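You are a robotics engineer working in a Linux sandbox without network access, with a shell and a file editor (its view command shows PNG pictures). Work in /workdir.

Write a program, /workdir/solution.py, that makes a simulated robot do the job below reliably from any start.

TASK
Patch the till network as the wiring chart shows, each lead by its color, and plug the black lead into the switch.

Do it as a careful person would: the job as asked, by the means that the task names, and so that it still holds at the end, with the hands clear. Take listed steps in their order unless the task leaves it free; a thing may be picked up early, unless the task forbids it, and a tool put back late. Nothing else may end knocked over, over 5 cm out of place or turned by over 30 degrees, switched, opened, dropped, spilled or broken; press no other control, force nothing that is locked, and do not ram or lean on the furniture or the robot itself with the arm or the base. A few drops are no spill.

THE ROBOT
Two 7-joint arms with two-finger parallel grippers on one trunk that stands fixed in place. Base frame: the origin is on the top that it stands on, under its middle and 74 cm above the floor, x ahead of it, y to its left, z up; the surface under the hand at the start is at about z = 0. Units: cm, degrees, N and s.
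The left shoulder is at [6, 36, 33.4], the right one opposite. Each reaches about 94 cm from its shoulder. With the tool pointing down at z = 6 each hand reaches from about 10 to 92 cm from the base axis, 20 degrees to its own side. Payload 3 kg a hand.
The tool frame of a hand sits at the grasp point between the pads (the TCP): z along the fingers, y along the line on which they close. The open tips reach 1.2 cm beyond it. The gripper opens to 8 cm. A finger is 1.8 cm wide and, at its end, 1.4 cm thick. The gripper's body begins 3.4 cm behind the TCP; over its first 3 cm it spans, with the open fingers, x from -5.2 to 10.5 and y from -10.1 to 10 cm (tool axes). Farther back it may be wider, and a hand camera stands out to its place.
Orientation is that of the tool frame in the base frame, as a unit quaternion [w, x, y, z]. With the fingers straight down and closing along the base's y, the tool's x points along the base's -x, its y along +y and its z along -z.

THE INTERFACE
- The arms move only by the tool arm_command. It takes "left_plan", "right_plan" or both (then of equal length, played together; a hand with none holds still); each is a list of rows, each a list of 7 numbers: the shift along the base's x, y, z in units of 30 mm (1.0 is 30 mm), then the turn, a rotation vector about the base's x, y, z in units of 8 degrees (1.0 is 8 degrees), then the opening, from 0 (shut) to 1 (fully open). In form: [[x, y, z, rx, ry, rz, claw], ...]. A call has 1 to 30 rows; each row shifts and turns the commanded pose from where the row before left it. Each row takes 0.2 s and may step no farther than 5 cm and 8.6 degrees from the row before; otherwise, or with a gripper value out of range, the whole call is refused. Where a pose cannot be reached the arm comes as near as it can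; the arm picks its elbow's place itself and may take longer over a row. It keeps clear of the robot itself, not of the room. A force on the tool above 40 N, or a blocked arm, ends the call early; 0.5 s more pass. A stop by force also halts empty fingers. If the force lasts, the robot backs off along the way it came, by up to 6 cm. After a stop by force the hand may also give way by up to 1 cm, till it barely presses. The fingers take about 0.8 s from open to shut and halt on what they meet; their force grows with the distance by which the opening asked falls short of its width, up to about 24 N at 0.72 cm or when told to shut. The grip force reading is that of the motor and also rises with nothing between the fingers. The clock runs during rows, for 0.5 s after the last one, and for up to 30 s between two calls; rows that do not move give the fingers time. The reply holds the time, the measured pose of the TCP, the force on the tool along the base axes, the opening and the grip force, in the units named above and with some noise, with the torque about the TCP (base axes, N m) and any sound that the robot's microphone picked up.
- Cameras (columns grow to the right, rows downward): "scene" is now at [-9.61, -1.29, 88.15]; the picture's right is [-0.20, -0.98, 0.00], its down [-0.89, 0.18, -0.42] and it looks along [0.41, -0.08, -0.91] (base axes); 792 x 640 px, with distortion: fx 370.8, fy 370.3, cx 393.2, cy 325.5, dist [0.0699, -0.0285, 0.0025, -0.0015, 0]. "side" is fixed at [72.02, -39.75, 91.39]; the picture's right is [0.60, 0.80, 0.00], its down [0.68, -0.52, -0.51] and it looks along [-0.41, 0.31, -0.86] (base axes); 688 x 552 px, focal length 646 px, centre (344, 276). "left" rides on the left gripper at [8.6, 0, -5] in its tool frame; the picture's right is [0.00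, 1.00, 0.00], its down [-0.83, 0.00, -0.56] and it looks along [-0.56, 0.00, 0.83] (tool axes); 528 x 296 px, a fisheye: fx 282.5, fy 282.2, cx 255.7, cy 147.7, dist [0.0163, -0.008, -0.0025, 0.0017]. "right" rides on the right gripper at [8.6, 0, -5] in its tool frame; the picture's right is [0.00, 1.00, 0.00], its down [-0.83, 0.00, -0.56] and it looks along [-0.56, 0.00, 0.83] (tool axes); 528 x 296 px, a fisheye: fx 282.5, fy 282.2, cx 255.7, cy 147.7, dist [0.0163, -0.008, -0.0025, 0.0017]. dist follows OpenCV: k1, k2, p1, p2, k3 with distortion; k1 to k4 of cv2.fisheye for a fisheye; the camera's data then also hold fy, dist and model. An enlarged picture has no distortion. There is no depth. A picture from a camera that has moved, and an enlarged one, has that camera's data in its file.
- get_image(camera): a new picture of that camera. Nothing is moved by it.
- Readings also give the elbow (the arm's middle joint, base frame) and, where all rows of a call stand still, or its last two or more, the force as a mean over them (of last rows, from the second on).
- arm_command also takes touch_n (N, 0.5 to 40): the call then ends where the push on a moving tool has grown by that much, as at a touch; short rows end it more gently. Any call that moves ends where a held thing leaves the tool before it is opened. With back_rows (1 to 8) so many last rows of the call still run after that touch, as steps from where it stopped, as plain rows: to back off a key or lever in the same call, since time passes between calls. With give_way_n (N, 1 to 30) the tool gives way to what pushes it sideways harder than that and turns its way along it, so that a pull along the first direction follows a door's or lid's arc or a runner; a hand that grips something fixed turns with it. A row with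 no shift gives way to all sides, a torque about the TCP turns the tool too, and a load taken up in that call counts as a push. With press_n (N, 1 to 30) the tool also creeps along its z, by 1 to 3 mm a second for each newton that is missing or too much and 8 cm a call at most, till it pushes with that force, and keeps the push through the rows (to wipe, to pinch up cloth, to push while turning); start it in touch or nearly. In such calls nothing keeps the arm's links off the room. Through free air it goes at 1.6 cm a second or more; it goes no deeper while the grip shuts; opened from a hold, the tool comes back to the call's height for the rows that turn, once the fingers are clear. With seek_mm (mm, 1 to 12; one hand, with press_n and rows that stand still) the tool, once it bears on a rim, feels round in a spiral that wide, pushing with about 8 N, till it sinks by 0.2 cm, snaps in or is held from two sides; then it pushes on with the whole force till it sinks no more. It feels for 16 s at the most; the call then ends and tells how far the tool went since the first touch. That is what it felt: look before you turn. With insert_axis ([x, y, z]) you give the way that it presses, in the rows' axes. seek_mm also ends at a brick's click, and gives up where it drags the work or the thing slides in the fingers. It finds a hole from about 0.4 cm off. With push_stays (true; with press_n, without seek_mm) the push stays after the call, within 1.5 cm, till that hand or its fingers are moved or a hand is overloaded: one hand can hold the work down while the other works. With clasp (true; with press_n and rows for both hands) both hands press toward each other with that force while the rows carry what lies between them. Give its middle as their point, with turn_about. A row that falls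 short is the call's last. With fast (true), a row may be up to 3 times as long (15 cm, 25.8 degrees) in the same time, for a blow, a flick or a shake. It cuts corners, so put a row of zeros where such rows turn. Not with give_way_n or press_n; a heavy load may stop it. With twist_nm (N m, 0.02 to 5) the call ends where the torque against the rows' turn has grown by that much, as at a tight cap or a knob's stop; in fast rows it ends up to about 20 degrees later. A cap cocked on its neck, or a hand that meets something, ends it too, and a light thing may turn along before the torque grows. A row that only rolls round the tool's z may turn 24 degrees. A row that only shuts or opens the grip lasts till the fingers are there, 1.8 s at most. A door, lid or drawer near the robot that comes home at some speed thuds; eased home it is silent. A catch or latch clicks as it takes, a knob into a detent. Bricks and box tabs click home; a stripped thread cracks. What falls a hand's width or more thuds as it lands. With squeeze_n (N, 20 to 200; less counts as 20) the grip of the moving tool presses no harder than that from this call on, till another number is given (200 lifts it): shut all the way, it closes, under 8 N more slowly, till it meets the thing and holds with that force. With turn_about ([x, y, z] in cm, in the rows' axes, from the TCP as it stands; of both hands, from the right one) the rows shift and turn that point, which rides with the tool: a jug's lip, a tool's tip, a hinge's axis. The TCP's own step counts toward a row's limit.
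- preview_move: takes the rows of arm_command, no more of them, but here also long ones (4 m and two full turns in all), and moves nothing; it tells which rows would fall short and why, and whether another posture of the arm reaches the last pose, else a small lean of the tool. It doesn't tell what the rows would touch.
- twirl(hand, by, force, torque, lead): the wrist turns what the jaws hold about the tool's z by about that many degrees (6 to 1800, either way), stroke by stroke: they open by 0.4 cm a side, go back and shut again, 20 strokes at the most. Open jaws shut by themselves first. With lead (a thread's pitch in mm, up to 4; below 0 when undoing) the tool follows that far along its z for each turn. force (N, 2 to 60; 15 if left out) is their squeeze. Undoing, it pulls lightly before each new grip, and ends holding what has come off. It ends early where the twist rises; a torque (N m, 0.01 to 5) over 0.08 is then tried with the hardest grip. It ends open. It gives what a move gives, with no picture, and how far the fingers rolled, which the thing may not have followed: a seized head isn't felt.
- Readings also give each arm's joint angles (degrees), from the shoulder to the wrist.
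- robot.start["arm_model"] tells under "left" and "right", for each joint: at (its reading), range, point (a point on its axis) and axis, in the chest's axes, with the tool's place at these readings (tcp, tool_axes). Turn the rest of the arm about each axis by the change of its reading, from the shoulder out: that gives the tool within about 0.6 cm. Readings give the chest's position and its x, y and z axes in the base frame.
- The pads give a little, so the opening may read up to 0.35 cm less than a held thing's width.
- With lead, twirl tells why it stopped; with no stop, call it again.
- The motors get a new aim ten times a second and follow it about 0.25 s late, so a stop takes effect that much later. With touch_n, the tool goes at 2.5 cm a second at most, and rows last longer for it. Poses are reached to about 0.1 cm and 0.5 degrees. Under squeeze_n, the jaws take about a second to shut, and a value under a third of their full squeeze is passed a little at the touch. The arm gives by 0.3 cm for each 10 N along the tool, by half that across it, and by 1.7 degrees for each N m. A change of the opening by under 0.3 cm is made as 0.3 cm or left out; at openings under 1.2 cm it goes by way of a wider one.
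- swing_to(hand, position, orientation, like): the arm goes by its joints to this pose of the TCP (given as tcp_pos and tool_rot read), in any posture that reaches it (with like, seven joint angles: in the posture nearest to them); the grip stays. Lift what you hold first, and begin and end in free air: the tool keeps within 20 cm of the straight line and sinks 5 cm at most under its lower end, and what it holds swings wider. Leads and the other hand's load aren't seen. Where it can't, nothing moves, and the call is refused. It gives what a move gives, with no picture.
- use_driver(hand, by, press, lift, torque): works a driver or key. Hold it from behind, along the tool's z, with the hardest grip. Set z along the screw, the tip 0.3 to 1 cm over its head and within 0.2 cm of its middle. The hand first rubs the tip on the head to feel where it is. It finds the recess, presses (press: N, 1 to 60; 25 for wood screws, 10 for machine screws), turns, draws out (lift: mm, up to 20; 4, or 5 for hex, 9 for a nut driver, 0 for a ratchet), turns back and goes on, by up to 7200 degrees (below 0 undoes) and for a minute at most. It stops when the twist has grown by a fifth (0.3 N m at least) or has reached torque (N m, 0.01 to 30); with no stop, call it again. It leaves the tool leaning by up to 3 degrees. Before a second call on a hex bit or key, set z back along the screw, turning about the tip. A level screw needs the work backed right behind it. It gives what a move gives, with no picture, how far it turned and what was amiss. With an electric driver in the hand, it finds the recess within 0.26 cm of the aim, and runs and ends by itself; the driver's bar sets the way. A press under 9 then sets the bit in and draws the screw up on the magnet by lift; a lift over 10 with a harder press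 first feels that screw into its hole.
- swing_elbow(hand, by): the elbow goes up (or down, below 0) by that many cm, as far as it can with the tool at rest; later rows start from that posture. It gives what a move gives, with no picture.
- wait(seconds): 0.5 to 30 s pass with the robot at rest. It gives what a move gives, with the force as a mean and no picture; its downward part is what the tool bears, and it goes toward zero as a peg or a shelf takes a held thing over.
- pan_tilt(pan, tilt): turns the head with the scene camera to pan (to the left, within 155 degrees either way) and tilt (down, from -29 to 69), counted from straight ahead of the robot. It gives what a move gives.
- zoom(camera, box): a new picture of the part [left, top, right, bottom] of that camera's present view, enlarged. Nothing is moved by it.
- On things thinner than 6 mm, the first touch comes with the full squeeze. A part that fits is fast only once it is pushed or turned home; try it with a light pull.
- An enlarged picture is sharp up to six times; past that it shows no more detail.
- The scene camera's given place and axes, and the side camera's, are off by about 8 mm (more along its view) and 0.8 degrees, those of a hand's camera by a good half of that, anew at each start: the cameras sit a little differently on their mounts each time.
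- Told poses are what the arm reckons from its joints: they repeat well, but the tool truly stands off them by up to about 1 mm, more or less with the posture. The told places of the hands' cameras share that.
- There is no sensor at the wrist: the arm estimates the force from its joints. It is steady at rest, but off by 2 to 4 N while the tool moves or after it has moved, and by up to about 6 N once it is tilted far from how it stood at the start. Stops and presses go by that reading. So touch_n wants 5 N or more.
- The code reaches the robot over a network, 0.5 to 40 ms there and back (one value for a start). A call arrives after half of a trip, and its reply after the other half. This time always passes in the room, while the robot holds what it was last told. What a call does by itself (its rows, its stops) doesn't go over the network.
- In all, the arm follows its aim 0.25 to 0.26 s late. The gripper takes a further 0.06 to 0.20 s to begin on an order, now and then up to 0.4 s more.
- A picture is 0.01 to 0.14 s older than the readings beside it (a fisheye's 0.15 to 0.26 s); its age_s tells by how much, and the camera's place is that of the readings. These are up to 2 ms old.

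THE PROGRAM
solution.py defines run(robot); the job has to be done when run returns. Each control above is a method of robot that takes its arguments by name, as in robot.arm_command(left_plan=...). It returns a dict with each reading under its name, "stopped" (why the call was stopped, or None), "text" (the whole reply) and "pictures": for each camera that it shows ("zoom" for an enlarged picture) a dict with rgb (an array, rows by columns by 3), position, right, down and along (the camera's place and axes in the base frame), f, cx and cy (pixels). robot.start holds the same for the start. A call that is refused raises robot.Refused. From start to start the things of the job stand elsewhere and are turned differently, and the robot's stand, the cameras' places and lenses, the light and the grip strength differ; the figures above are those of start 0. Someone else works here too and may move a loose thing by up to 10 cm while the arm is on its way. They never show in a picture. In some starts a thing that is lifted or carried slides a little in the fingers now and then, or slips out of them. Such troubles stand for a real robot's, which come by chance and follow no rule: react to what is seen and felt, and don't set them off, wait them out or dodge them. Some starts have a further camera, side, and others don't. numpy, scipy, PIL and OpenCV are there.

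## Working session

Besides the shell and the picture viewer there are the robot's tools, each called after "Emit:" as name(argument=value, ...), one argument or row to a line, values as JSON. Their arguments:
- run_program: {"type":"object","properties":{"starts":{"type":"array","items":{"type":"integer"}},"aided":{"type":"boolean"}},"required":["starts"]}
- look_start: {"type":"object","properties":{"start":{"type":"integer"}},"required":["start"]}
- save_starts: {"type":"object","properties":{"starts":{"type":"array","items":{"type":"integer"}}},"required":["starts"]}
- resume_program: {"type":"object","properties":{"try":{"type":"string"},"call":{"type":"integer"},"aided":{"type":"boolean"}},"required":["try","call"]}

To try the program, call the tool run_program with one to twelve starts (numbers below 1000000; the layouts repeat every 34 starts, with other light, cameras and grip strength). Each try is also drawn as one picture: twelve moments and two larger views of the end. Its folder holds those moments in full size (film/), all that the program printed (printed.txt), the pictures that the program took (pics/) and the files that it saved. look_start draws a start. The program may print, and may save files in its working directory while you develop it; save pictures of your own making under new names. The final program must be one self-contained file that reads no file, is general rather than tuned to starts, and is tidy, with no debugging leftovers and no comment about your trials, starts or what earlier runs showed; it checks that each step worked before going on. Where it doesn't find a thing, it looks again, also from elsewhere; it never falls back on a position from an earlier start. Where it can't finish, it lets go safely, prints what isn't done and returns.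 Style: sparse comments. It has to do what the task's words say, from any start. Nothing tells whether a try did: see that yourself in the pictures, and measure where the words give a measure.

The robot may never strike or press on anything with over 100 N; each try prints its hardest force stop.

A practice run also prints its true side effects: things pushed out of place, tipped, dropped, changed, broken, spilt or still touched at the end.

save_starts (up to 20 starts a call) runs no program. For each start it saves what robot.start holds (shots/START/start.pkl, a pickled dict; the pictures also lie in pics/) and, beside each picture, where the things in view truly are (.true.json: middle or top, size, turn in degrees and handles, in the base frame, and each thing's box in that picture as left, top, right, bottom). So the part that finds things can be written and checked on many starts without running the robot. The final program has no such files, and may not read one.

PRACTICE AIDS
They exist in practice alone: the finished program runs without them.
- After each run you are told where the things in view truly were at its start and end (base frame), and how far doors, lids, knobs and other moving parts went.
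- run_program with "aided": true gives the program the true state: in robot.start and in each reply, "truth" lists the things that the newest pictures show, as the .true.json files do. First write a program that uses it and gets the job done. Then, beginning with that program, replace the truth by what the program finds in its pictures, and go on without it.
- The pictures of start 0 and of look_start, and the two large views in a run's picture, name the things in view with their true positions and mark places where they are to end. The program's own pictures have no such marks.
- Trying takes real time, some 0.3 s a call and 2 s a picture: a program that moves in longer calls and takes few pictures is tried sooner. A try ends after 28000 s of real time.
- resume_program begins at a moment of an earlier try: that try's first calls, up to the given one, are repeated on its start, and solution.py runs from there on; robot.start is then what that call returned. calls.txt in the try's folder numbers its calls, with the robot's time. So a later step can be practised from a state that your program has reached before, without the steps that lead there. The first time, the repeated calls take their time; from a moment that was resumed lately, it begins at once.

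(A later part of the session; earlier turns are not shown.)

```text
[360 566s]    push {'press_n': 27, 'seek_mm': 3} ['the right tool went since the first touch: [0.7, 0.01, 0.05]'] [ -1.54 -42.79   4.14  -0.2   -0.11  -0.57] [-1.4 -0.4  0. ]
[360 566s]    depth 1.048 pitch 0 True [ 1.55 -0.01  0.05 -0.01 -1.1  -0.67] [-1.4 -0.4  0. ] err [ 0.03  0.05 -0.    0.07 -1.1 ]
[368 579s]    in port yellow 0 [-0.06  0.01  0.04 -0.1  -2.88 -1.26] 1.0 err [-0.23  0.04  0.02 -0.01 -2.88]
[371 580s]    in port green 1 [ 0.04  0.02  0.04  0.12  1.05 -1.37] 1.0 err [-0.13  0.05  0.03  0.21  1.05]
[374 582s]    in port red 2 [-0.01 -0.02  0.03  1.91 -0.51 -1.  ] 1.0 err [-0.17 -0.01  0.02 -0.   -0.51]
[377 585s]    in port green 4 [-0.09 -0.04 -0.01  0.99 -5.16 -1.74] 0.731 err [-0.23  0.02 -0.03  0.07 -5.16]
[380 587s]    in port yellow 6 [-0.15  0.    0.03 -1.22 -4.99 -0.17] 0.991 err [-0.27  0.08  0.01 -0.14 -3.99]
[383 588s]    in port red 7 [-0.13 -0.05  0.02 -0.2  -4.74 -0.89] 0.963 err [-0.25  0.02 -0.   -0.12 -4.74]
[386 590s]    in port black 8 [ 0.03 -0.01  0.01  0.14  2.16 -0.98] 0.609 err [ 0.02  0.06 -0.01  0.22  2.16]
[386 590s] plugged {0, 1, 2, 4, 6, 7, 8} home {0, 1, 2, 4, 6, 7, 8}
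All leads are plugged in as the chart shows.
real 702 cpu 40 calls 390

start 4: the program crashed; ended at 761 s after 416 calls; force stops 1, the hardest at 49 N; side effects: net green lead b is still touched; picture: runs/017_start4/film.png
truly, at the start (base frame, cm): yellow patch lead middle [29.5, 22.8, 0.3]; yellow plug middle [28.5, 46.6, 0.7], turned 2.0 degrees; yellow plug middle [30.5, -1.1, 0.7], turned -178.0 degrees; green patch lead middle [9.2, -1.0, 0.3]; green plug middle [4.9, 22.5, 0.7], turned 10.0 degrees; green plug middle [13.3, -24.5, 0.7], turned -170.0 degrees; red patch lead middle [23.1, 6.2, 0.3]; red plug middle [23.6, 30.1, 0.7], turned -1.0 degrees; red plug middle [22.5, -17.7, 0.7], turned 179.0 degrees; black power lead middle [25.0, -25.8, 0.6]; black plug middle [27.1, -21.7, 0.7], turned -71.0 degrees; wiring chart middle [56.3, 10.6, 13.3], turned -90.0 degrees; line laser middle [107.5, -30.0, -10.5], turned -90.0 degrees; chrome spout nut middle [38.6, -43.0, 0.6], turned -90.0 degrees; faucet lever middle [33.6, -35.2, 0.8], turned 0.0 degrees; chrome valve cover middle [38.6, -50.5, 1.6], turned -90.0 degrees
truly, at the end (base frame, cm): yellow patch lead middle [25.6, 14.4, 2.0]; yellow plug middle [33.9, 32.0, 3.4], turned -88.0 degrees; yellow plug middle [33.8, -0.7, 3.4], turned -91.0 degrees; green patch lead middle [8.8, 11.8, 1.6]; green plug middle [-11.1, 23.9, 0.8], turned -41.0 degrees; green plug middle [31.6, 8.3, 3.7], turned -178.0 degrees; red patch lead middle [23.2, 8.7, 1.7]; red plug middle [33.9, 23.3, 3.4], turned -90.0 degrees; red plug middle [33.8, -4.9, 3.4], turned -90.0 degrees; black power lead middle [25.0, -25.8, 0.6]; black plug middle [27.1, -21.7, 0.7], turned -71.0 degrees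; wiring chart middle [56.3, 10.6, 13.3], turned -90.0 degrees; faucet leaflet middle [55.4, -73.0, 13.3], turned -90.0 degrees; chrome valve cover middle [38.6, -50.5, 1.6], turned -90.0 degrees; swing spout middle [19.5, -72.8, 3.5], turned 0.0 degrees; bonnet nut middle [30.8, -50.5, 0.8], turned -90.0 degrees
truly, parts that move: line laser power switch turns from 0 (shut) to 50 (open) degrees: -0 at the start, -0 to -0 on the way, -0 at the end; line laser pendulum lock turns from 0 (shut) to 50 (open) degrees: -0 at the start, -0 to -0 on the way, -0 at the end
  r = _umath_linalg.det(a, signature=signature)
real 964 cpu 56 calls 417
Traceback (most recent call last):
  File "solution.py", line 1411, in run
    try: _run(p)
         ~~~~^^^
  File "solution.py", line 1372, in run
    job.attempt(job.work)
    ~~~~~~~~~~~^^^^^^^^^^
  File "solution.py", line 1334, in attempt
    action(*arguments)
    ~~~~~~^^^^^^^^^^^^
  File "solution.py", line 1356, in work
    self.attempt(self.advance, self.unfinished(colours))
    ~~~~~~~~~~~~^^^^^^^^^^^^^^^^^^^^^^^^^^^^^^^^^^^^^^^^
  File "solution.py", line 1334, in attempt
    action(*arguments)
    ~~~~~~^^^^^^^^^^^^
  File "solution.py", line 1348, in advance
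    went_well = self.attempt(self.handle, grasp)
  File "solution.py", line 1334, in attempt
    action(*arguments)
    ~~~~~~^^^^^^^^^^^^
  File "solution.py", line 1178, in handle
    return self.insert(grasp, self.held_pose(arm, colour, held))
           ~~~~~~~~~~~^^^^^^^^^^^^^^^^^^^^^^^^^^^^^^^^^^^^^^^^^^
  File "solution.py", line 1253, in insert
    arm.go(self.hand_for(held, colour, port, gap, self.entry_pitch(arm, held, colour, port)), step=1, rest=2)
           ~~~~~~~~~~~~~^^^^^^^^^^^^^^^^^^^^^^^^^^^^^^^^^^^^^^^^^^^^^^^^^^^^^^^^^^^^^^^^^^^^
  File "solution.py", line 1213, in hand_for
    return coords(tip @ frame(pose(-nose)) @ inv(frame(held)))
  File "solution.py", line 74, in coords
    yaw, dip, roll = Rotation.from_matrix(T[:3, :3]).as_euler('ZYX', degrees=True)
                     ~~~~~~~~~~~~~~~~~~~~^^^^^^^^^^^
  File "scipy/spatial/transform/_rotation.pyx", line 1159, in scipy.spatial.transform._rotation.Rotation.from_matrix
numpy.linalg.LinAlgError: SVD did not converge

start 2: the program ran to its end; ended at 460 s after 305 calls; force stops 1, the hardest at 40 N; side effects: none; picture: runs/017_start2/film.png
truly, at the start (base frame, cm): yellow patch lead middle [25.9, 3.6, 0.3]; yellow plug middle [27.5, 27.4, 0.7], turned -4.0 degrees; yellow plug middle [24.2, -20.3, 0.7], turned 176.0 degrees; green patch lead middle [19.9, -3.1, 0.3]; green plug middle [16.8, 20.6, 0.7], turned 7.0 degrees; green plug middle [22.9, -26.8, 0.7], turned -173.0 degrees; red patch lead middle [36.1, -6.2, 0.3]; red plug middle [33.5, 17.6, 0.7], turned 6.0 degrees; red plug middle [38.6, -29.9, 0.7], turned -174.0 degrees; black power lead middle [29.6, -40.9, 0.6]; black plug middle [30.9, -36.9, 0.7], turned -76.0 degrees; wiring chart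 middle [61.5, -7.6, 13.3], turned -91.0 degrees; faucet lever middle [38.6, -50.2, 0.8], turned 0.0 degrees; red valve cartridge middle [35.8, -58.0, 2.7], turned -70.0 degrees; chrome spout nut middle [43.6, -58.0, 0.6], turned -90.0 degrees; blue index button middle [28.0, -58.0, 0.6], turned -90.0 degrees
truly, at the end (base frame, cm): yellow patch lead middle [29.4, 0.6, 2.1]; yellow plug middle [38.9, 17.1, 3.4], turned -89.0 degrees; yellow plug middle [38.8, -15.7, 3.4], turned -92.0 degrees; green patch lead middle [26.7, 2.2, 1.8]; green plug middle [38.9, 12.7, 3.4], turned -89.0 degrees; green plug middle [38.9, -7.3, 3.4], turned -90.0 degrees; red patch lead middle [28.1, -6.2, 1.6]; red plug middle [38.8, 8.3, 3.4], turned -89.0 degrees; red plug middle [38.9, -19.9, 3.4], turned -90.0 degrees; black power lead middle [31.1, -31.9, 1.5]; black plug middle [38.7, -25.7, 3.4], turned -90.0 degrees; red valve cartridge middle [35.8, -58.0, 2.7], turned -70.0 degrees; chrome valve cover middle [43.6, -65.5, 1.6], turned -90.0 degrees; bonnet nut middle [35.8, -65.5, 0.8], turned -90.0 degrees; rubber valve seat middle [28.0, -65.5, 0.8], turned -90.0 degrees; blue index button middle [28.0, -58.0, 0.6], turned -90.0 degrees
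truly, parts that move: line laser power switch turns from 0 (shut) to 50 (open) degrees: -0 at the start, -0 to -0 on the way, -0 at the end
 2, 4, 6, 7}
[254 388s]    option 17.4 black 8 [ -24.48  -75.63 -136.2 ] cable right [ -3.64 -55.18   1.26  35.25   0.     0.  ] 2.0 False
[259 401s]    option 4.4 black 8 [ -7.92 -53.84  15.  ] plug right [ -9.38 -54.23   1.47  15.   -10.     0.  ] 3.0 True
[259 401s] DO black 8 plug right [ -9.38 -54.23   1.47  15.   -10.     0.  ] True
[263 409s]    fit [ -7.54 -53.41   0.7   14.21   0.     0.  ] [ -7.72 -53.48   0.78  13.88   0.42  -0.04] 0.892 err [ 0.07  0.34  0.08 -0.12  0.42]
[264 409s]    plan plug [ -9.18 -53.84   1.54  13.88 -10.     0.  ] 3.0 1.275
[266 411s]    fit [ -7.29 -53.31   0.7   14.32   0.     0.  ] [ -7.64 -53.41   0.67  13.87  -2.17   0.89] 0.912 err [ 0.14  0.41 -0.03 -0.12 -2.17]
[267 411s]    plan plug [ -9.11 -53.78   1.5   13.87 -10.     0.  ] 3.0 1.223
[269 414s]    down [ 0.   -0.   -0.02 -0.14  0.31  0.13] [-1.3  1.   1.8]
[270 415s]    width 1.41
[272 417s]    held [ 1.62 -0.11 -0.51 -0.49  8.22  1.15] 0.917 1.41 [ -7.26 -53.41   5.66  13.34  -1.94   1.13] err [ 0.12  0.33  0.06  0.34 -1.94]
[276 424s]    held [ 1.62 -0.08 -0.5  -0.35  8.63  1.29] 1.0 1.41 [ -7.52 -42.75   3.35   0.08   0.37   0.12] err [-0.05  0.34  0.05  0.08 -1.63]
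   # 279 stopped in row 8 (right hand): it sank and bears again, or is held from two sides ['heard: snap']
[279 433s]    push {'press_n': 27, 'seek_mm': 3} ['the right tool went since the first touch: [0.98, 0.33, 0.06]'] [ -1.46 -42.39   4.27   0.28 -10.44  -0.66] [-3.6 -0.8  0. ]
[279 433s]    depth 1.075 pitch 0 True [ 1.58  0.31  0.12  0.12 -1.81  0.59] [-3.6 -0.8  0. ] err [ 0.01  0.32  0.08  0.03 -1.81]
[285 444s]    in port yellow 0 [-0.14 -0.02  0.03  1.05 -3.72 -0.91] 1.0 err [-0.27 -0.04  0.02  0.05 -3.72]
[288 445s]    in port green 1 [ 0.01  0.02  0.05  0.77  1.73 -1.04] 1.0 err [-0.12 -0.    0.04 -0.23  1.73]
[291 447s]    in port red 2 [-0.14 -0.    0.    1.54 -1.62 -0.79] 1.0 err [-0.17 -0.02  0.    0.54 -1.62]
[294 449s]    in port green 4 [-0.02  0.03 -0.01  0.1  -4.92 -0.81] 0.733 err [-0.16  0.03 -0.    0.1  -2.92]
[297 451s]    in port yellow 6 [-0.1   0.04  0.05 -1.32 -4.59  0.27] 0.962 err [-0.14  0.06  0.05  0.68 -3.59]
[300 452s]    in port red 7 [-0.04 -0.01  0.03  0.23 -4.94 -0.97] 0.841 err [-0.18 -0.01  0.04  0.23 -3.94]
[303 454s]    in port black 8 [ 0.17 -0.09  0.    0.46  2.5  -1.22] 0.591 err [ 0.13 -0.09  0.01  0.46  2.5 ]
[303 454s] plugged {0, 1, 2, 4, 6, 7, 8} home {0, 1, 2, 4, 6, 7, 8}
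All leads are plugged in as the chart shows.
real 571 cpu 33 calls 306

start 3: the program ran to its end; ended at 570 s after 373 calls; force stops 0; side effects: none; picture: runs/017_start3/film.png
truly, at the start (base frame, cm): yellow patch lead middle [35.1, 15.2, 0.3]; yellow plug middle [33.4, 39.0, 0.7], turned 2.0 degrees; yellow plug middle [36.8, -8.6, 0.7], turned -176.0 degrees; green patch lead middle [21.5, 1.0, 0.3]; green plug middle [18.1, 24.6, 0.7], turned 8.0 degrees; green plug middle [24.7, -22.7, 0.7], turned -172.0 degrees; red patch lead middle [32.9, 6.8, 0.3]; red plug middle [35.5, 30.6, 0.7], turned -9.0 degrees; red plug middle [30.6, -17.0, 0.7], turned 175.0 degrees; black power lead middle [29.5, -28.1, 0.6]; black plug middle [32.6, -22.0, 0.7], turned -75.0 degrees; wiring chart middle [61.4, 2.0, 13.3], turned -90.0 degrees; chrome spout nut middle [43.6, -48.0, 0.6], turned -90.0 degrees; faucet lever middle [38.6, -40.2, 0.8], turned 0.0 degrees; chrome valve cover middle [43.6, -55.5, 1.6], turned -90.0 degrees; red valve cartridge middle [35.8, -48.0, 2.7], turned -70.0 degrees
truly, at the end (base frame, cm): yellow patch lead middle [29.4, 10.3, 1.6]; yellow plug middle [38.9, 27.1, 3.4], turned -88.0 degrees; yellow plug middle [38.8, -5.6, 3.4], turned -92.0 degrees; green patch lead middle [26.7, 12.1, 1.7]; green plug middle [38.9, 22.7, 3.4], turned -89.0 degrees; green plug middle [38.9, 2.7, 3.4], turned -90.0 degrees; red patch lead middle [28.6, 3.0, 1.7]; red plug middle [38.9, 18.3, 3.4], turned -88.0 degrees; red plug middle [38.9, -9.9, 3.4], turned -90.0 degrees; black power lead middle [31.1, -22.0, 1.4]; black plug middle [38.7, -15.7, 3.4], turned -91.0 degrees; chrome valve cover middle [43.6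, -55.5, 1.6], turned -90.0 degrees; bonnet nut middle [35.8, -55.5, 0.8], turned -90.0 degrees; swing spout middle [24.5, -77.8, 3.5], turned 0.0 degrees; rubber valve seat middle [28.0, -55.5, 0.8], turned -90.0 degrees; white bearing ring middle [26.0, -62.5, 0.4], turned -90.0 degrees
truly, parts that move: line laser power switch turns from 0 (shut) to 50 (open) degrees: -0 at the start, -0 to -0 on the way, -0 at the end
7 [-0.05  0.   -0.   -0.54 -3.63 -0.8 ] 0.963 err [-0.07  0.07 -0.02 -0.49 -3.63]
[321 502s] plugged {0, 1, 2, 4, 6, 7} home {0, 1, 2, 4, 6, 7}
[325 510s]    option 3.0 black 8 [ -5.87 -49.09  12.08] plug left [ -7.44 -49.43   1.33  12.08   0.     0.  ] 3.0 True
[325 510s] DO black 8 plug left [ -7.44 -49.43   1.33  12.08   0.     0.  ] True
[330 517s]    fit [ -5.9  -48.71   0.7   16.61   0.     0.  ] [ -6.24 -48.83   0.79  15.87  -1.49   0.02] 0.776 err [-0.02  0.15  0.07  0.92 -1.49]
[331 517s]    plan plug [ -7.78 -49.26   1.46  15.87   0.     0.  ] 3.0 0.0
[333 519s]    fit [ -5.69 -48.61   0.7   16.72   0.     0.  ] [ -6.24 -48.81   0.69  15.67  -5.23   0.39] 0.821 err [-0.02  0.17 -0.02  0.72 -5.23]
[334 519s]    plan plug [ -7.78 -49.24   1.47  15.67   0.     0.  ] 3.0 0.0
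[336 522s]    down [-0.03 -0.04  0.02  0.15 -0.1   0.13] [ 0.9 -0.   2.2]
[337 523s]    width 1.41
[339 526s]    held [ 1.63  0.08 -0.8  -0.06 -0.89 -0.08] 0.955 1.41 [ -6.21 -48.73   5.82  15.76  -0.98   0.05] err [ 0.01  0.13  0.   -0.19 -0.98]
[343 531s]    held [ 1.63  0.05 -0.79  0.05 -0.86 -0.02] 0.87 1.41 [ -7.52 -42.77   3.49   0.23   0.29  -0.02] err [-0.03  0.09 -0.02  0.28 -0.71]
   # 346 stopped in row 8 (left hand): it sank and bears again, or is held from two sides ['heard: snap']
[346 544s]    push {'press_n': 27, 'seek_mm': 3} ['the left tool went since the first touch: [0.65, 0.02, 0.03]'] [ -1.7  -42.75   4.19  -1.43  -0.35   0.68] [-1.6 -0.6  1.5]
[346 544s]    depth 0.949 pitch 0 True [ 1.45  0.09  0.03 -1.38 -1.21  0.67] [-1.6 -0.6  1.5] err [ 0.02  0.14 -0.03 -0.31 -1.21]
[352 553s]    in port yellow 0 [-0.19 -0.03  0.03  2.11 -4.19 -0.34] 0.981 err [-0.24  0.01  0.01  0.16 -5.19]
[355 554s]    in port green 1 [-0.02  0.02  0.05  1.31 -0.25 -1.03] 0.991 err [-0.07  0.07  0.03  0.36 -0.25]
[358 556s]    in port red 2 [-0.04 -0.01  0.03  2.14 -1.4   0.2 ] 1.0 err [-0.08  0.04  0.01  0.2  -1.4 ]
[361 558s]    in port green 4 [-0.12  0.   -0.01  0.47 -6.42 -0.97] 0.738 err [-0.15  0.07 -0.03  0.52 -6.42]
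[364 559s]    in port yellow 6 [-0.18  0.07  0.02 -1.75 -4.47  0.52] 0.935 err [-0.11  0.05  0.    0.3  -4.47]
[367 560s]    in port red 7 [-0.14  0.   -0.   -0.31 -4.75 -0.77] 0.85 err [-0.16  0.07 -0.02 -0.26 -4.75]
[370 562s]    in port black 8 [ 0.05  0.01 -0.01 -0.99  3.81  0.31] 0.44 err [ 0.14  0.09 -0.03  0.06  3.81]
[370 562s] plugged {0, 1, 2, 4, 6, 7, 8} home {0, 1, 2, 4, 6, 7, 8}
All leads are plugged in as the chart shows.
real 698 cpu 44 calls 374

start 9: the program ran to its end; ended at 1569 s after 1039 calls; force stops 6, the hardest at 194 N; side effects: none; picture: runs/017_start9/film.png
truly, at the start (base frame, cm): yellow patch lead middle [28.3, 5.2, 0.3]; yellow plug middle [32.6, 28.5, 0.7], turned -5.0 degrees; yellow plug middle [22.5, -18.0, 0.7], turned 170.0 degrees; green patch lead middle [30.9, -6.8, 0.5]; green plug middle [27.7, 16.7, 0.8], turned 13.0 degrees; green plug middle [32.2, -30.6, 0.7], turned -176.0 degrees; red patch lead middle [29.8, 14.4, 0.4]; red plug middle [30.5, 38.3, 0.7], turned -1.0 degrees; red plug middle [27.1, -9.3, 0.7], turned 170.0 degrees; black power lead middle [25.8, -29.4, 0.6]; black plug middle [30.4, -25.0, 0.8], turned -72.0 degrees; wiring chart middle [55.6, -5.5, 13.3], turned -89.0 degrees; faucet lever middle [33.6, -40.2, 0.8], turned 0.0 degrees; chrome spout nut middle [38.6, -48.0, 0.6], turned -90.0 degrees; red valve cartridge middle [30.8, -48.0, 2.7], turned -70.0 degrees
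truly, at the end (base frame, cm): yellow patch lead middle [21.1, 4.4, 2.3]; yellow plug middle [30.5, 11.3, 1.2], turned -123.0 degrees; yellow plug middle [33.8, -5.7, 3.4], turned -92.0 degrees; green patch lead middle [22.4, 10.4, 1.7]; green plug middle [33.8, 22.7, 3.4], turned -89.0 degrees; green plug middle [33.9, 2.7, 3.4], turned -88.0 degrees; red patch lead middle [23.8, 2.3, 2.2]; red plug middle [33.7, 18.2, 3.4], turned -86.0 degrees; red plug middle [33.9, -9.9, 3.4], turned -92.0 degrees; black power lead middle [26.0, -21.2, 1.4]; black plug middle [33.7, -15.7, 3.4], turned -90.0 degrees; chrome valve cover middle [38.6, -55.5, 1.6], turned -90.0 degrees; bonnet nut middle [30.8, -55.5, 0.8], turned -90.0 degrees; faucet leaflet middle [55.4, -78.0, 13.3], turned -90.0 degrees; red valve cartridge middle [30.8, -48.0, 2.7], turned -70.0 degrees; rubber valve seat middle [23.0, -55.5, 0.8], turned -90.0 degrees
2.34  39.13] 0.701 err [ 0.3   0.05 -0.43 14.54  3.66]
[996 1507s]    plan plug [ -4.8  -13.84   2.    -8.51   0.     0.  ] 3.0 0.4
[998 1509s]    fit [ -2.42 -14.18   0.7   -9.     0.     0.  ] [ -2.86 -14.03   0.8   -7.97  -0.17 -19.07] 0.472 err [ 0.69  0.09 -0.4  15.08 15.83]
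[999 1509s]    plan plug [ -4.5  -13.8    1.53  -7.97   7.     0.  ] 3.0 0.7
[1001 1512s]    down [-0.01 -0.03 -0.05 -0.13 -0.    0.15] [-0.8 -1.2 -0.7]
[1002 1513s]    width 1.95
the fingers did not close on the yellow plug alone; looking again
[1003 1514s] plugged {1, 2, 4, 6, 7, 8} home {1, 2, 4, 6, 7, 8}
[1007 1521s]    option 31.3 yellow 0 [ -2.91 -13.96 -12.39] drag left [ -4.24 -13.69   2.62   0.     5.     0.  ] 0.0 False
[1007 1521s] DO yellow 0 drag left [ -4.24 -13.69   2.62   0.     5.     0.  ] False
[1012 1529s]    fit [ -2.69 -14.05   0.7   -9.39   0.     0.  ] [ -3.17 -13.99   0.69  -8.92 -10.81 -35.75] 0.472 err [ 0.29  0.13 -0.51 14.12  5.19]
[1013 1529s]    plan drag [ -4.49 -13.8    2.85   0.     5.     0.  ] 0.0 8.5
[1015 1531s]    fit [ -2.4  -14.07   0.7  -10.22   0.     0.  ] [ -3.11 -14.05   0.87 -10.41  -7.79 -25.45] 0.702 err [ 0.35  0.07 -0.32 12.64  8.21]
[1016 1531s]    plan drag [ -4.43 -13.82   2.97   0.     5.     0.  ] 0.0 8.5
[1018 1534s]    down [-0.04  0.01 -0.02  0.17  0.04  0.22] [ 0.3 -2.4  1.2]
   # 1019 stopped in row 8 (left hand): the force on the tool passed its limit at 194 N (the readings are from after the []
[1019 1536s] plugged {1, 2, 4, 6, 7, 8} home {1, 2, 4, 6, 7, 8}
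[1023 1543s]    option 29.3 yellow 0 [ -2.92 -15.78 -21.87] plug left [  -4.55  -15.2     1.71 -201.87  -10.     -5.  ] 3.0 False
[1023 1543s] DO yellow 0 plug left [  -4.55  -15.2     1.71 -201.87  -10.     -5.  ] False
[1028 1552s]    fit [ -3.46 -15.63   0.7  -18.47   0.     0.  ] [ -3.33 -15.72   0.97 -17.34 -10.17 -26.8 ] 0.566 err [ 0.16  0.08 -0.22 13.71  5.83]
[1029 1552s]    plan plug [  -4.92  -15.22    2.02 -197.34  -10.      0.  ] 3.0 5.504
[1031 1555s]    fit [ -3.6  -15.66   0.7  -16.39   0.     0.  ] [ -3.7  -15.91   0.73 -20.    -3.22  -0.81] 0.509 err [-0.2  -0.12 -0.46 11.05 12.78]
[1032 1555s]    plan plug [  -5.33  -15.32    1.86 -200.    -10.      0.  ] 3.0 6.737
[1034 1558s]    down [-0.04 -0.13  0.05 -0.05 -0.15  0.08] [ 0.3 -2.4  0.2]
[1035 1559s]    width 1.93
the fingers did not close on the yellow plug alone; looking again
[1036 1560s] plugged {1, 2, 4, 6, 7, 8} home {1, 2, 4, 6, 7, 8}
Not done: yellow in TILL
real 1681 cpu 134 calls 1040

start 10: the program ran to its end; ended at 480 s after 333 calls; force stops 0; side effects: none; picture: runs/017_start10/film.png
truly, at the start (base frame, cm): yellow patch lead middle [22.5, 1.0, 0.4]; yellow plug middle [28.6, 24.1, 0.7], turned -20.0 degrees; yellow plug middle [17.9, -22.5, 0.7], turned 168.0 degrees; green patch lead middle [25.1, -6.1, 0.3]; green plug middle [29.5, 17.4, 0.7], turned -14.0 degrees; green plug middle [21.1, -29.7, 0.7], turned 171.0 degrees; red patch lead middle [29.6, 6.5, 0.3]; red plug middle [24.1, 29.7, 0.7], turned 11.0 degrees; red plug middle [35.2, -16.8, 0.7], turned -167.0 degrees; black power lead middle [31.0, -29.5, 0.6]; black plug middle [35.8, -25.3, 0.7], turned -73.0 degrees; wiring chart middle [60.6, 4.7, 13.3], turned -91.0 degrees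; chrome spout nut middle [43.6, -48.0, 0.6], turned -90.0 degrees; faucet lever middle [38.6, -40.2, 0.8], turned 0.0 degrees; red valve cartridge middle [35.8, -48.0, 2.7], turned -70.0 degrees; chrome valve cover middle [43.6, -55.5, 1.6], turned -90.0 degrees
truly, at the end (base frame, cm): yellow patch lead middle [29.5, 10.7, 1.7]; yellow plug middle [38.9, 27.1, 3.4], turned -89.0 degrees; yellow plug middle [38.9, -5.7, 3.4], turned -92.0 degrees; green patch lead middle [27.0, 11.4, 1.7]; green plug middle [38.9, 22.7, 3.4], turned -90.0 degrees; green plug middle [38.9, 2.7, 3.4], turned -89.0 degrees; red patch lead middle [28.0, 4.1, 2.0]; red plug middle [38.9, 18.3, 3.4], turned -88.0 degrees; red plug middle [38.9, -9.9, 3.4], turned -92.0 degrees; black power lead middle [31.1, -21.6, 1.2]; black plug middle [38.7, -15.7, 3.4], turned -90.0 degrees; chrome valve cover middle [43.6, -55.5, 1.6], turned -90.0 degrees; bonnet nut middle [35.8, -55.5, 0.8], turned -90.0 degrees; swing spout middle [24.5, -77.8, 3.5], turned 0.0 degrees; rubber valve seat middle [28.0, -55.5, 0.8], turned -90.0 degrees; white bearing ring middle [26.0, -62.5, 0.4], turned -90.0 degrees
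truly, parts that move: line laser power switch turns from 0 (shut) to 50 (open) degrees: -0 at the start, -0 to -0 on the way, -0 at the end
rt red 7 [-0.06  0.05  0.01 -1.98 -3.73 -0.24] 0.915 err [-0.1   0.01  0.02  0.04 -3.73]
[281 415s] plugged {0, 1, 2, 4, 6, 7} home {0, 1, 2, 4, 6, 7}
[285 422s]    option 3.0 black 8 [ -2.45 -52.2   12.22] plug left [ -4.02 -52.54   1.33  12.22   0.     0.  ] 3.0 True
[285 422s] DO black 8 plug left [ -4.02 -52.54   1.33  12.22   0.     0.  ] True
[290 432s]    fit [ -2.52 -52.04   0.7   17.5    0.     0.  ] [ -3.05 -52.22   0.78  17.53  -1.37  -0.53] 0.745 err [-0.06 -0.11  0.09  0.55 -1.37]
[291 432s]    plan plug [ -4.57 -52.7    1.45  17.53   0.     0.  ] 3.0 0.0
[293 433s]    fit [ -2.25 -51.97   0.7   17.27   0.     0.  ] [ -2.91 -52.19   0.73  17.47  -2.63  -0.22] 0.971 err [ 0.08 -0.08  0.04  0.49 -2.63]
[294 433s]    plan plug [ -4.43 -52.67   1.43  17.47   0.     0.  ] 3.0 0.0
[296 437s]    down [ 0.12  0.04  0.16  0.12 -0.15 -0.21] [0.4 0.1 6.9]
[297 438s]    width 1.41
[299 440s]    held [ 1.49 -0.1  -0.66 -0.91  4.54 -0.15] 1.0 1.41 [ -3.   -52.24   5.89  16.66   4.57   0.08] err [ 0.09 -0.02  0.2  -0.32  4.57]
[303 447s]    held [ 1.49 -0.07 -0.81 -0.43 -1.77  0.05] 0.952 1.41 [ -7.47 -42.78   3.28   0.26  -6.01   0.28] err [-0.02 -0.08 -0.01 -0.72 -2.01]
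   # 306 stopped in row 8 (left hand): it sank and bears again, or is held from two sides ['heard: snap']
[306 455s]    push {'press_n': 27, 'seek_mm': 3} ['the left tool went since the first touch: [0.73, -0.01, 0.08]'] [ -1.54 -42.74   4.26   0.33  -0.34   0.8 ] [-0.9  1.1  0.5]
[306 455s]    depth 0.964 pitch 0 True [ 1.46 -0.02  0.09 -0.1  -2.11  0.87] [-0.9  1.1  0.5] err [-0.01 -0.07  0.05 -0.06 -4.12]
[312 464s]    in port yellow 0 [-0.06  0.04  0.05  0.91 -2.54 -0.84] 1.0 err [-0.12 -0.05  0.05 -0.08 -2.54]
[315 466s]    in port green 1 [ 0.04  0.07  0.07  0.92 -1.86 -0.61] 1.0 err [-0.02 -0.01  0.08  0.93  0.14]
[318 467s]    in port red 2 [-0.03  0.03  0.04  1.83 -0.49 -0.17] 1.0 err [-0.08 -0.07  0.04 -0.16 -1.49]
[321 469s]    in port green 4 [-0.02  0.02 -0.01  1.11 -3.89 -0.88] 0.915 err [-0.07 -0.05 -0.    0.13 -2.89]
[324 470s]    in port yellow 6 [-0.09  0.06  0.   -2.04 -2.74  0.54] 1.0 err [-0.14  0.02  0.01 -0.03 -2.74]
[327 472s]    in port red 7 [-0.05  0.09 -0.01 -2.09 -2.94 -0.46] 0.991 err [-0.1   0.05  0.   -0.08 -2.94]
[330 473s]    in port black 8 [ 0.07  0.03 -0.01  0.66  3.95  0.22] 0.566 err [ 0.13 -0.03 -0.    0.68  1.95]
[330 473s] plugged {0, 1, 2, 4, 6, 7, 8} home {0, 1, 2, 4, 6, 7, 8}
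All leads are plugged in as the chart shows.
real 661 cpu 37 calls 334

start 29: the program ran to its end; ended at 1358 s after 789 calls; force stops 0; side effects: none; picture: runs/017_start29/film.png
truly, at the start (base frame, cm): yellow patch lead middle [29.1, -1.0, 0.5]; yellow plug middle [16.0, 17.8, 0.7], turned 49.0 degrees; yellow plug middle [33.1, -23.9, 0.7], turned 178.0 degrees; green patch lead middle [21.9, -10.2, 0.4]; green plug middle [30.7, 11.7, 1.2], turned -34.0 degrees; green plug middle [18.9, -33.7, 0.7], turned 177.0 degrees; red patch lead middle [27.2, -4.2, 0.3]; red plug middle [29.2, 19.1, 0.7], turned 7.0 degrees; red plug middle [21.4, -27.3, 0.7], turned 167.0 degrees; black power lead middle [29.9, -33.2, 0.6]; black plug middle [33.8, -27.7, 0.7], turned -76.0 degrees; wiring chart middle [61.6, -3.2, 13.3], turned -88.0 degrees; faucet lever middle [38.6, -45.2, 0.8], turned 0.0 degrees; red valve cartridge middle [35.8, -53.0, 2.7], turned -70.0 degrees; chrome spout nut middle [43.6, -53.0, 0.6], turned -90.0 degrees; blue index button middle [28.0, -53.0, 0.6], turned -90.0 degrees
truly, at the end (base frame, cm): yellow patch lead middle [30.0, 7.4, 2.0]; yellow plug middle [38.8, 22.1, 3.4], turned -88.0 degrees; yellow plug middle [38.9, -10.7, 3.4], turned -92.0 degrees; green patch lead middle [26.8, 6.2, 1.6]; green plug middle [38.9, 17.6, 3.4], turned -88.0 degrees; green plug middle [38.9, -2.3, 3.4], turned -90.0 degrees; red patch lead middle [28.0, -1.1, 2.1]; red plug middle [38.9, 13.3, 3.4], turned -88.0 degrees; red plug middle [38.9, -14.9, 3.4], turned -91.0 degrees; black power lead middle [31.1, -26.9, 1.6]; black plug middle [38.7, -20.7, 3.5], turned -90.0 degrees; chrome valve cover middle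 [43.6, -60.5, 1.6], turned -90.0 degrees; bonnet nut middle [35.8, -60.5, 0.8], turned -90.0 degrees; red valve cartridge middle [35.8, -53.0, 2.7], turned -70.0 degrees; rubber valve seat middle [28.0, -60.5, 0.8], turned -90.0 degrees; white bearing ring middle [26.0, -67.5, 0.4], turned -90.0 degrees
truly, parts that move: line laser power switch turns from 0 (shut) to 50 (open) degrees: -0 at the start, -0 to -0 on the way, -0 at the end
, 2, 4, 6, 7}
[735 1290s]    option 17.8 black 8 [ -0.9  -48.44  15.  ] cable left [ -8.37 -50.44   1.26  15.     0.     0.  ] 2.0 False
[740 1303s]    option 8.4 black 8 [ -4.99 -49.64  15.77] plug right [ -6.53 -50.07   1.33  15.77   0.     0.  ] 3.0 True
[740 1303s] DO black 8 plug right [ -6.53 -50.07   1.33  15.77   0.     0.  ] True
[744 1310s]    fit [ -4.63 -49.53   0.7   14.69   0.     0.  ] [ -4.95 -49.66   0.76  14.05  -1.49  -0.02] 0.791 err [ 0.08  0.11  0.09  0.04 -1.49]
[746 1310s]    plan plug [ -6.41 -50.03   1.57  14.05 -10.     0.  ] 3.0 1.0
[748 1312s]    fit [ -4.6  -49.49   0.7   15.     0.     0.  ] [ -4.89 -49.63   0.64  14.04  -2.02   0.43] 1.0 err [ 0.14  0.14 -0.04  0.04 -2.02]
[750 1312s]    plan plug [ -6.35 -49.99   1.47  14.04 -10.     0.  ] 3.0 1.0
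[752 1315s]    down [-0.01 -0.07  0.    0.02  0.06 -0.04] [2.6 2.6 1.4]
[753 1316s]    width 1.43
[755 1318s]    held [ 1.66  0.05 -0.41 -0.53 12.96 -0.23] 0.542 1.43 [ -4.51 -49.56   5.76  13.56   3.01  -0.36] err [ 0.22  0.11  0.08 -0.44  3.01]
[760 1324s]    held [ 1.66  0.09 -0.43 -0.51 12.57 -0.24] 0.56 1.43 [ -7.52 -42.74   3.3    0.03   2.81   0.07] err [0.19 0.1  0.12 0.03 2.81]
   # 763 stopped in row 8 (right hand): it sank and bears again, or is held from two sides ['heard: snap']
[763 1333s]    push {'press_n': 27, 'seek_mm': 3} ['the right tool went since the first touch: [0.82, -0.05, 0.13]'] [ -1.44 -42.92   4.26   0.01 -13.44   0.  ] [-1.1  2.   0. ]
[763 1333s]    depth 1.086 pitch 0 True [ 1.59 -0.    0.08 -0.57 -0.87 -0.36] [-1.1  2.   0. ] err [ 0.18  0.11 -0.03 -0.5   2.13]
[769 1343s]    in port yellow 0 [-0.16 -0.01  0.02  1.83 -3.    0.09] 1.0 err [-0.05  0.11  0.04 -0.18 -4.  ]
[772 1344s]    in port green 1 [ 0.02  0.    0.04  2.2   1.   -1.29] 0.972 err [0.03 0.22 0.06 0.19 1.  ]
[775 1345s]    in port red 2 [-0.03  0.03  0.02  2.09  0.11 -0.64] 1.0 err [-0.02  0.15  0.04  0.09  0.11]
[778 1347s]    in port green 4 [-0.03 -0.01 -0.02  0.47 -4.62 -1.22] 0.84 err [-0.02  0.13 -0.    0.46 -3.62]
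[781 1349s]    in port yellow 6 [-0.11  0.03  0.01 -1.77 -3.62  0.58] 1.0 err [-0.1   0.18  0.03  0.22 -4.62]
[784 1350s]    in port red 7 [-0.02  0.02  0.   -0.97 -3.48  0.13] 1.0 err [-0.01  0.17  0.02  0.02 -3.48]
[787 1352s]    in port black 8 [ 0.16 -0.   -0.01  0.18  1.45 -0.17] 0.785 err [ 0.27  0.13 -0.09  0.17  4.45]
[787 1352s] plugged {0, 1, 2, 4, 6, 7, 8} home {0, 1, 2, 4, 6, 7, 8}
All leads are plugged in as the chart shows.
real 1766 cpu 105 calls 790

start 17: the program ran to its end; ended at 531 s after 355 calls; force stops 0; side effects: none; picture: runs/017_start17/film.png
truly, at the start (base frame, cm): yellow patch lead middle [34.6, -7.7, 0.5]; yellow plug middle [37.9, 15.5, 0.7], turned 3.0 degrees; yellow plug middle [27.6, -30.4, 0.7], turned 165.0 degrees; green patch lead middle [15.0, -13.5, 0.3]; green plug middle [9.9, 9.8, 0.7], turned 12.0 degrees; green plug middle [20.0, -36.9, 0.7], turned -168.0 degrees; red patch lead middle [34.5, -3.6, 0.3]; red plug middle [29.6, 19.7, 0.7], turned 4.0 degrees; red plug middle [38.3, -27.1, 0.7], turned 178.0 degrees; black power lead middle [30.3, -39.8, 0.6]; black plug middle [33.9, -35.4, 0.7], turned -72.0 degrees; wiring chart middle [60.9, -10.6, 13.3], turned -90.0 degrees; faucet lever middle [38.6, -50.2, 0.8], turned 0.0 degrees; red valve cartridge middle [35.8, -58.0, 2.7], turned -70.0 degrees; chrome spout nut middle [43.6, -58.0, 0.6], turned -90.0 degrees; blue index button middle [28.0, -58.0, 0.6], turned -90.0 degrees
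truly, at the end (base frame, cm): yellow patch lead middle [29.7, 0.6, 1.8]; yellow plug middle [38.9, 17.1, 3.4], turned -90.0 degrees; yellow plug middle [38.9, -15.7, 3.4], turned -90.0 degrees; green patch lead middle [26.7, 2.1, 1.8]; green plug middle [38.9, 12.7, 3.4], turned -88.0 degrees; green plug middle [38.9, -7.3, 3.4], turned -90.0 degrees; red patch lead middle [28.1, -6.0, 1.6]; red plug middle [38.9, 8.3, 3.4], turned -89.0 degrees; red plug middle [38.9, -19.9, 3.4], turned -91.0 degrees; black power lead middle [31.1, -31.5, 1.4]; black plug middle [38.7, -25.7, 3.4], turned -90.0 degrees; red valve cartridge middle [35.8, -58.0, 2.7], turned -70.0 degrees; chrome valve cover middle [43.6, -65.5, 1.6], turned -90.0 degrees; bonnet nut middle [35.8, -65.5, 0.8], turned -90.0 degrees; rubber valve seat middle [28.0, -65.5, 0.8], turned -90.0 degrees; blue index button middle [28.0, -58.0, 0.6], turned -90.0 degrees
truly, parts that move: line laser power switch turns from 0 (shut) to 50 (open) degrees: -0 at the start, -0 to -0 on the way, -0 at the end
, 4, 6, 7} home {0, 1, 2, 4, 6, 7}
[304 461s]    option 17.5 black 8 [ -26.25  -73.54 -142.2 ] cable right [ -6.93 -58.52   1.42  43.5  -12.     0.  ] 2.0 False
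[309 474s]    option 4.0 black 8 [ -5.02 -52.05  20.56] plug right [ -6.43 -52.58   1.47  20.56 -10.     0.  ] 3.0 True
[309 474s] DO black 8 plug right [ -6.43 -52.58   1.47  20.56 -10.     0.  ] True
[313 480s]    fit [ -4.66 -52.13   0.7   18.2    0.     0.  ] [ -4.83 -52.2    0.82  18.03   1.07  -0.02] 0.784 err [ 0.1   0.09  0.12 -0.01  1.07]
[314 480s]    plan plug [ -6.26 -52.67   1.56  18.03 -10.     0.  ] 3.0 1.0
[316 482s]    fit [ -4.44 -52.12   0.7   18.2    0.     0.  ] [ -4.71 -52.2    0.66  17.93  -1.71   0.01] 0.911 err [ 0.21  0.08 -0.03 -0.11 -1.71]
[317 482s]    plan plug [ -6.14 -52.67   1.48  17.93 -10.     0.  ] 3.0 1.0
[319 486s]    down [-0.03 -0.01 -0.01 -0.1  -0.11 -0.04] [-1.2  1.2  1.2]
[320 487s]    width 1.44
[322 489s]    held [ 1.65 -0.02 -0.62  0.01  9.28  0.33] 1.0 1.44 [ -4.38 -52.06   5.65  17.84  -0.83   0.29] err [ 0.25  0.13 -0.05 -0.2  -0.83]
[326 497s]    held [ 1.65 -0.05 -0.56 -0.06  8.77  0.12] 1.0 1.44 [ -7.41 -42.82   3.47  -0.1   -0.52  -0.36] err [ 0.18 -0.02 -0.03 -0.14 -1.52]
   # 329 stopped in row 8 (right hand): it sank and bears again, or is held from two sides ['heard: snap']
[329 506s]    push {'press_n': 27, 'seek_mm': 3} ['the right tool went since the first touch: [0.73, 0.0, 0.04]'] [ -1.41 -42.72   4.2    0.05 -10.21   0.12] [-1.   1.9  0. ]
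[329 506s]    depth 1.151 pitch 0 True [ 1.65  0.01 -0.01  0.01 -1.45  0.22] [-1.   1.9  0. ] err [ 0.22  0.03 -0.03 -0.06 -1.45]
[335 516s]    in port yellow 0 [-0.1   0.06  0.02  0.43 -2.73  0.04] 1.0 err [-0.08  0.06  0.03  0.39 -2.73]
[338 517s]    in port green 1 [-0.02  0.01  0.05  1.89 -0.2  -0.65] 1.0 err [-0.   -0.01  0.05 -0.14 -0.2 ]
[341 518s]    in port red 2 [-0.04  0.09  0.04  1.19  0.06 -0.47] 1.0 err [-0.02  0.08  0.04  0.15  0.06]
[344 520s]    in port green 4 [-0.03  0.03 -0.03  0.36 -5.61 -0.37] 0.887 err [-0.03  0.05 -0.02  0.32 -3.61]
[347 522s]    in port yellow 6 [-0.03  0.01 -0.01  0.05 -4.27  0.92] 1.0 err [-0.03  0.03  0.01  0.01 -4.27]
[350 524s]    in port red 7 [ 0.   -0.01 -0.02 -0.66 -4.11  1.15] 1.0 err [-0.    0.02  0.    0.3  -4.11]
[353 525s]    in port black 8 [0.12 0.04 0.02 0.36 1.76 0.23] 0.664 err [0.21 0.06 0.04 0.32 1.76]
[353 525s] plugged {0, 1, 2, 4, 6, 7, 8} home {0, 1, 2, 4, 6, 7, 8}
All leads are plugged in as the chart shows.
real 649 cpu 41 calls 356

start 18: the program ran to its end; ended at 785 s after 516 calls; force stops 1, the hardest at 40 N; side effects: none; picture: runs/017_start18/film.png
truly, at the start (base frame, cm): yellow patch lead middle [38.4, 28.0, 0.3]; yellow plug middle [37.8, 51.9, 0.7], turned 2.0 degrees; yellow plug middle [38.7, 4.1, 0.7], turned -180.0 degrees; green patch lead middle [16.5, 6.9, 0.3]; green plug middle [21.2, 30.3, 0.7], turned -12.0 degrees; green plug middle [11.6, -16.5, 0.7], turned 168.0 degrees; red patch lead middle [33.2, 16.8, 0.3]; red plug middle [34.0, 40.6, 0.7], turned 3.0 degrees; red plug middle [29.8, -6.8, 0.7], turned 170.0 degrees; black power lead middle [31.3, -19.3, 0.6]; black plug middle [36.7, -14.9, 0.7], turned -72.0 degrees; wiring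 chart middle [61.9, 6.5, 13.3], turned -89.0 degrees; faucet lever middle [38.6, -30.2, 0.8], turned 0.0 degrees; chrome spout nut middle [43.6, -38.0, 0.6], turned -90.0 degrees; red valve cartridge middle [35.8, -38.0, 2.7], turned -70.0 degrees; chrome valve cover middle [43.6, -45.5, 1.6], turned -90.0 degrees
truly, at the end (base frame, cm): yellow patch lead middle [29.6, 20.6, 1.7]; yellow plug middle [38.9, 37.1, 3.4], turned -89.0 degrees; yellow plug middle [38.9, 4.3, 3.4], turned -91.0 degrees; green patch lead middle [26.7, 22.3, 1.7]; green plug middle [38.9, 32.7, 3.4], turned -90.0 degrees; green plug middle [38.9, 12.7, 3.4], turned -90.0 degrees; red patch lead middle [34.2, 15.6, 3.4]; red plug middle [38.9, 28.3, 3.4], turned 91.0 degrees; red plug middle [38.8, 0.2, 3.4], turned -92.0 degrees; black power lead middle [31.2, -11.6, 1.3]; black plug middle [38.7, -5.7, 3.4], turned -91.0 degrees; swing spout middle [24.5, -67.8, 3.5], turned 0.0 degrees; faucet leaflet middle [60.4, -68.0, 13.3], turned -90.0 degrees; white bearing ring middle [26.0, -52.5, 0.4], turned -90.0 degrees; chrome valve cover middle [43.6, -45.5, 1.6], turned -90.0 degrees; bonnet nut middle [35.8, -45.5, 0.8], turned -90.0 degrees
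truly, parts that move: line laser power switch turns from 0 (shut) to 50 (open) degrees: -0 at the start, -0 to -0 on the way, -0 at the end
 7 [-0.11  0.07  0.01 -2.09 -4.86  0.25] 0.972 err [-0.14  0.12 -0.01 -0.17 -5.86]
[464 717s] plugged {0, 1, 2, 4, 6, 7} home {0, 1, 2, 4, 6, 7}
[468 723s]    option 3.0 black 8 [ -1.53 -51.72  16.25] plug left [ -3.06 -52.17   1.33  16.25   0.     0.  ] 3.0 True
[468 723s] DO black 8 plug left [ -3.06 -52.17   1.33  16.25   0.     0.  ] True
[473 732s]    fit [ -1.59 -51.54   0.7   18.     0.     0.  ] [ -2.12 -51.75   0.87  18.42  -2.76  -0.52] 0.624 err [-0.14  0.15  0.15  0.34 -2.76]
[474 732s]    plan plug [ -3.64 -52.26   1.57  18.42   0.     0.  ] 3.0 0.0
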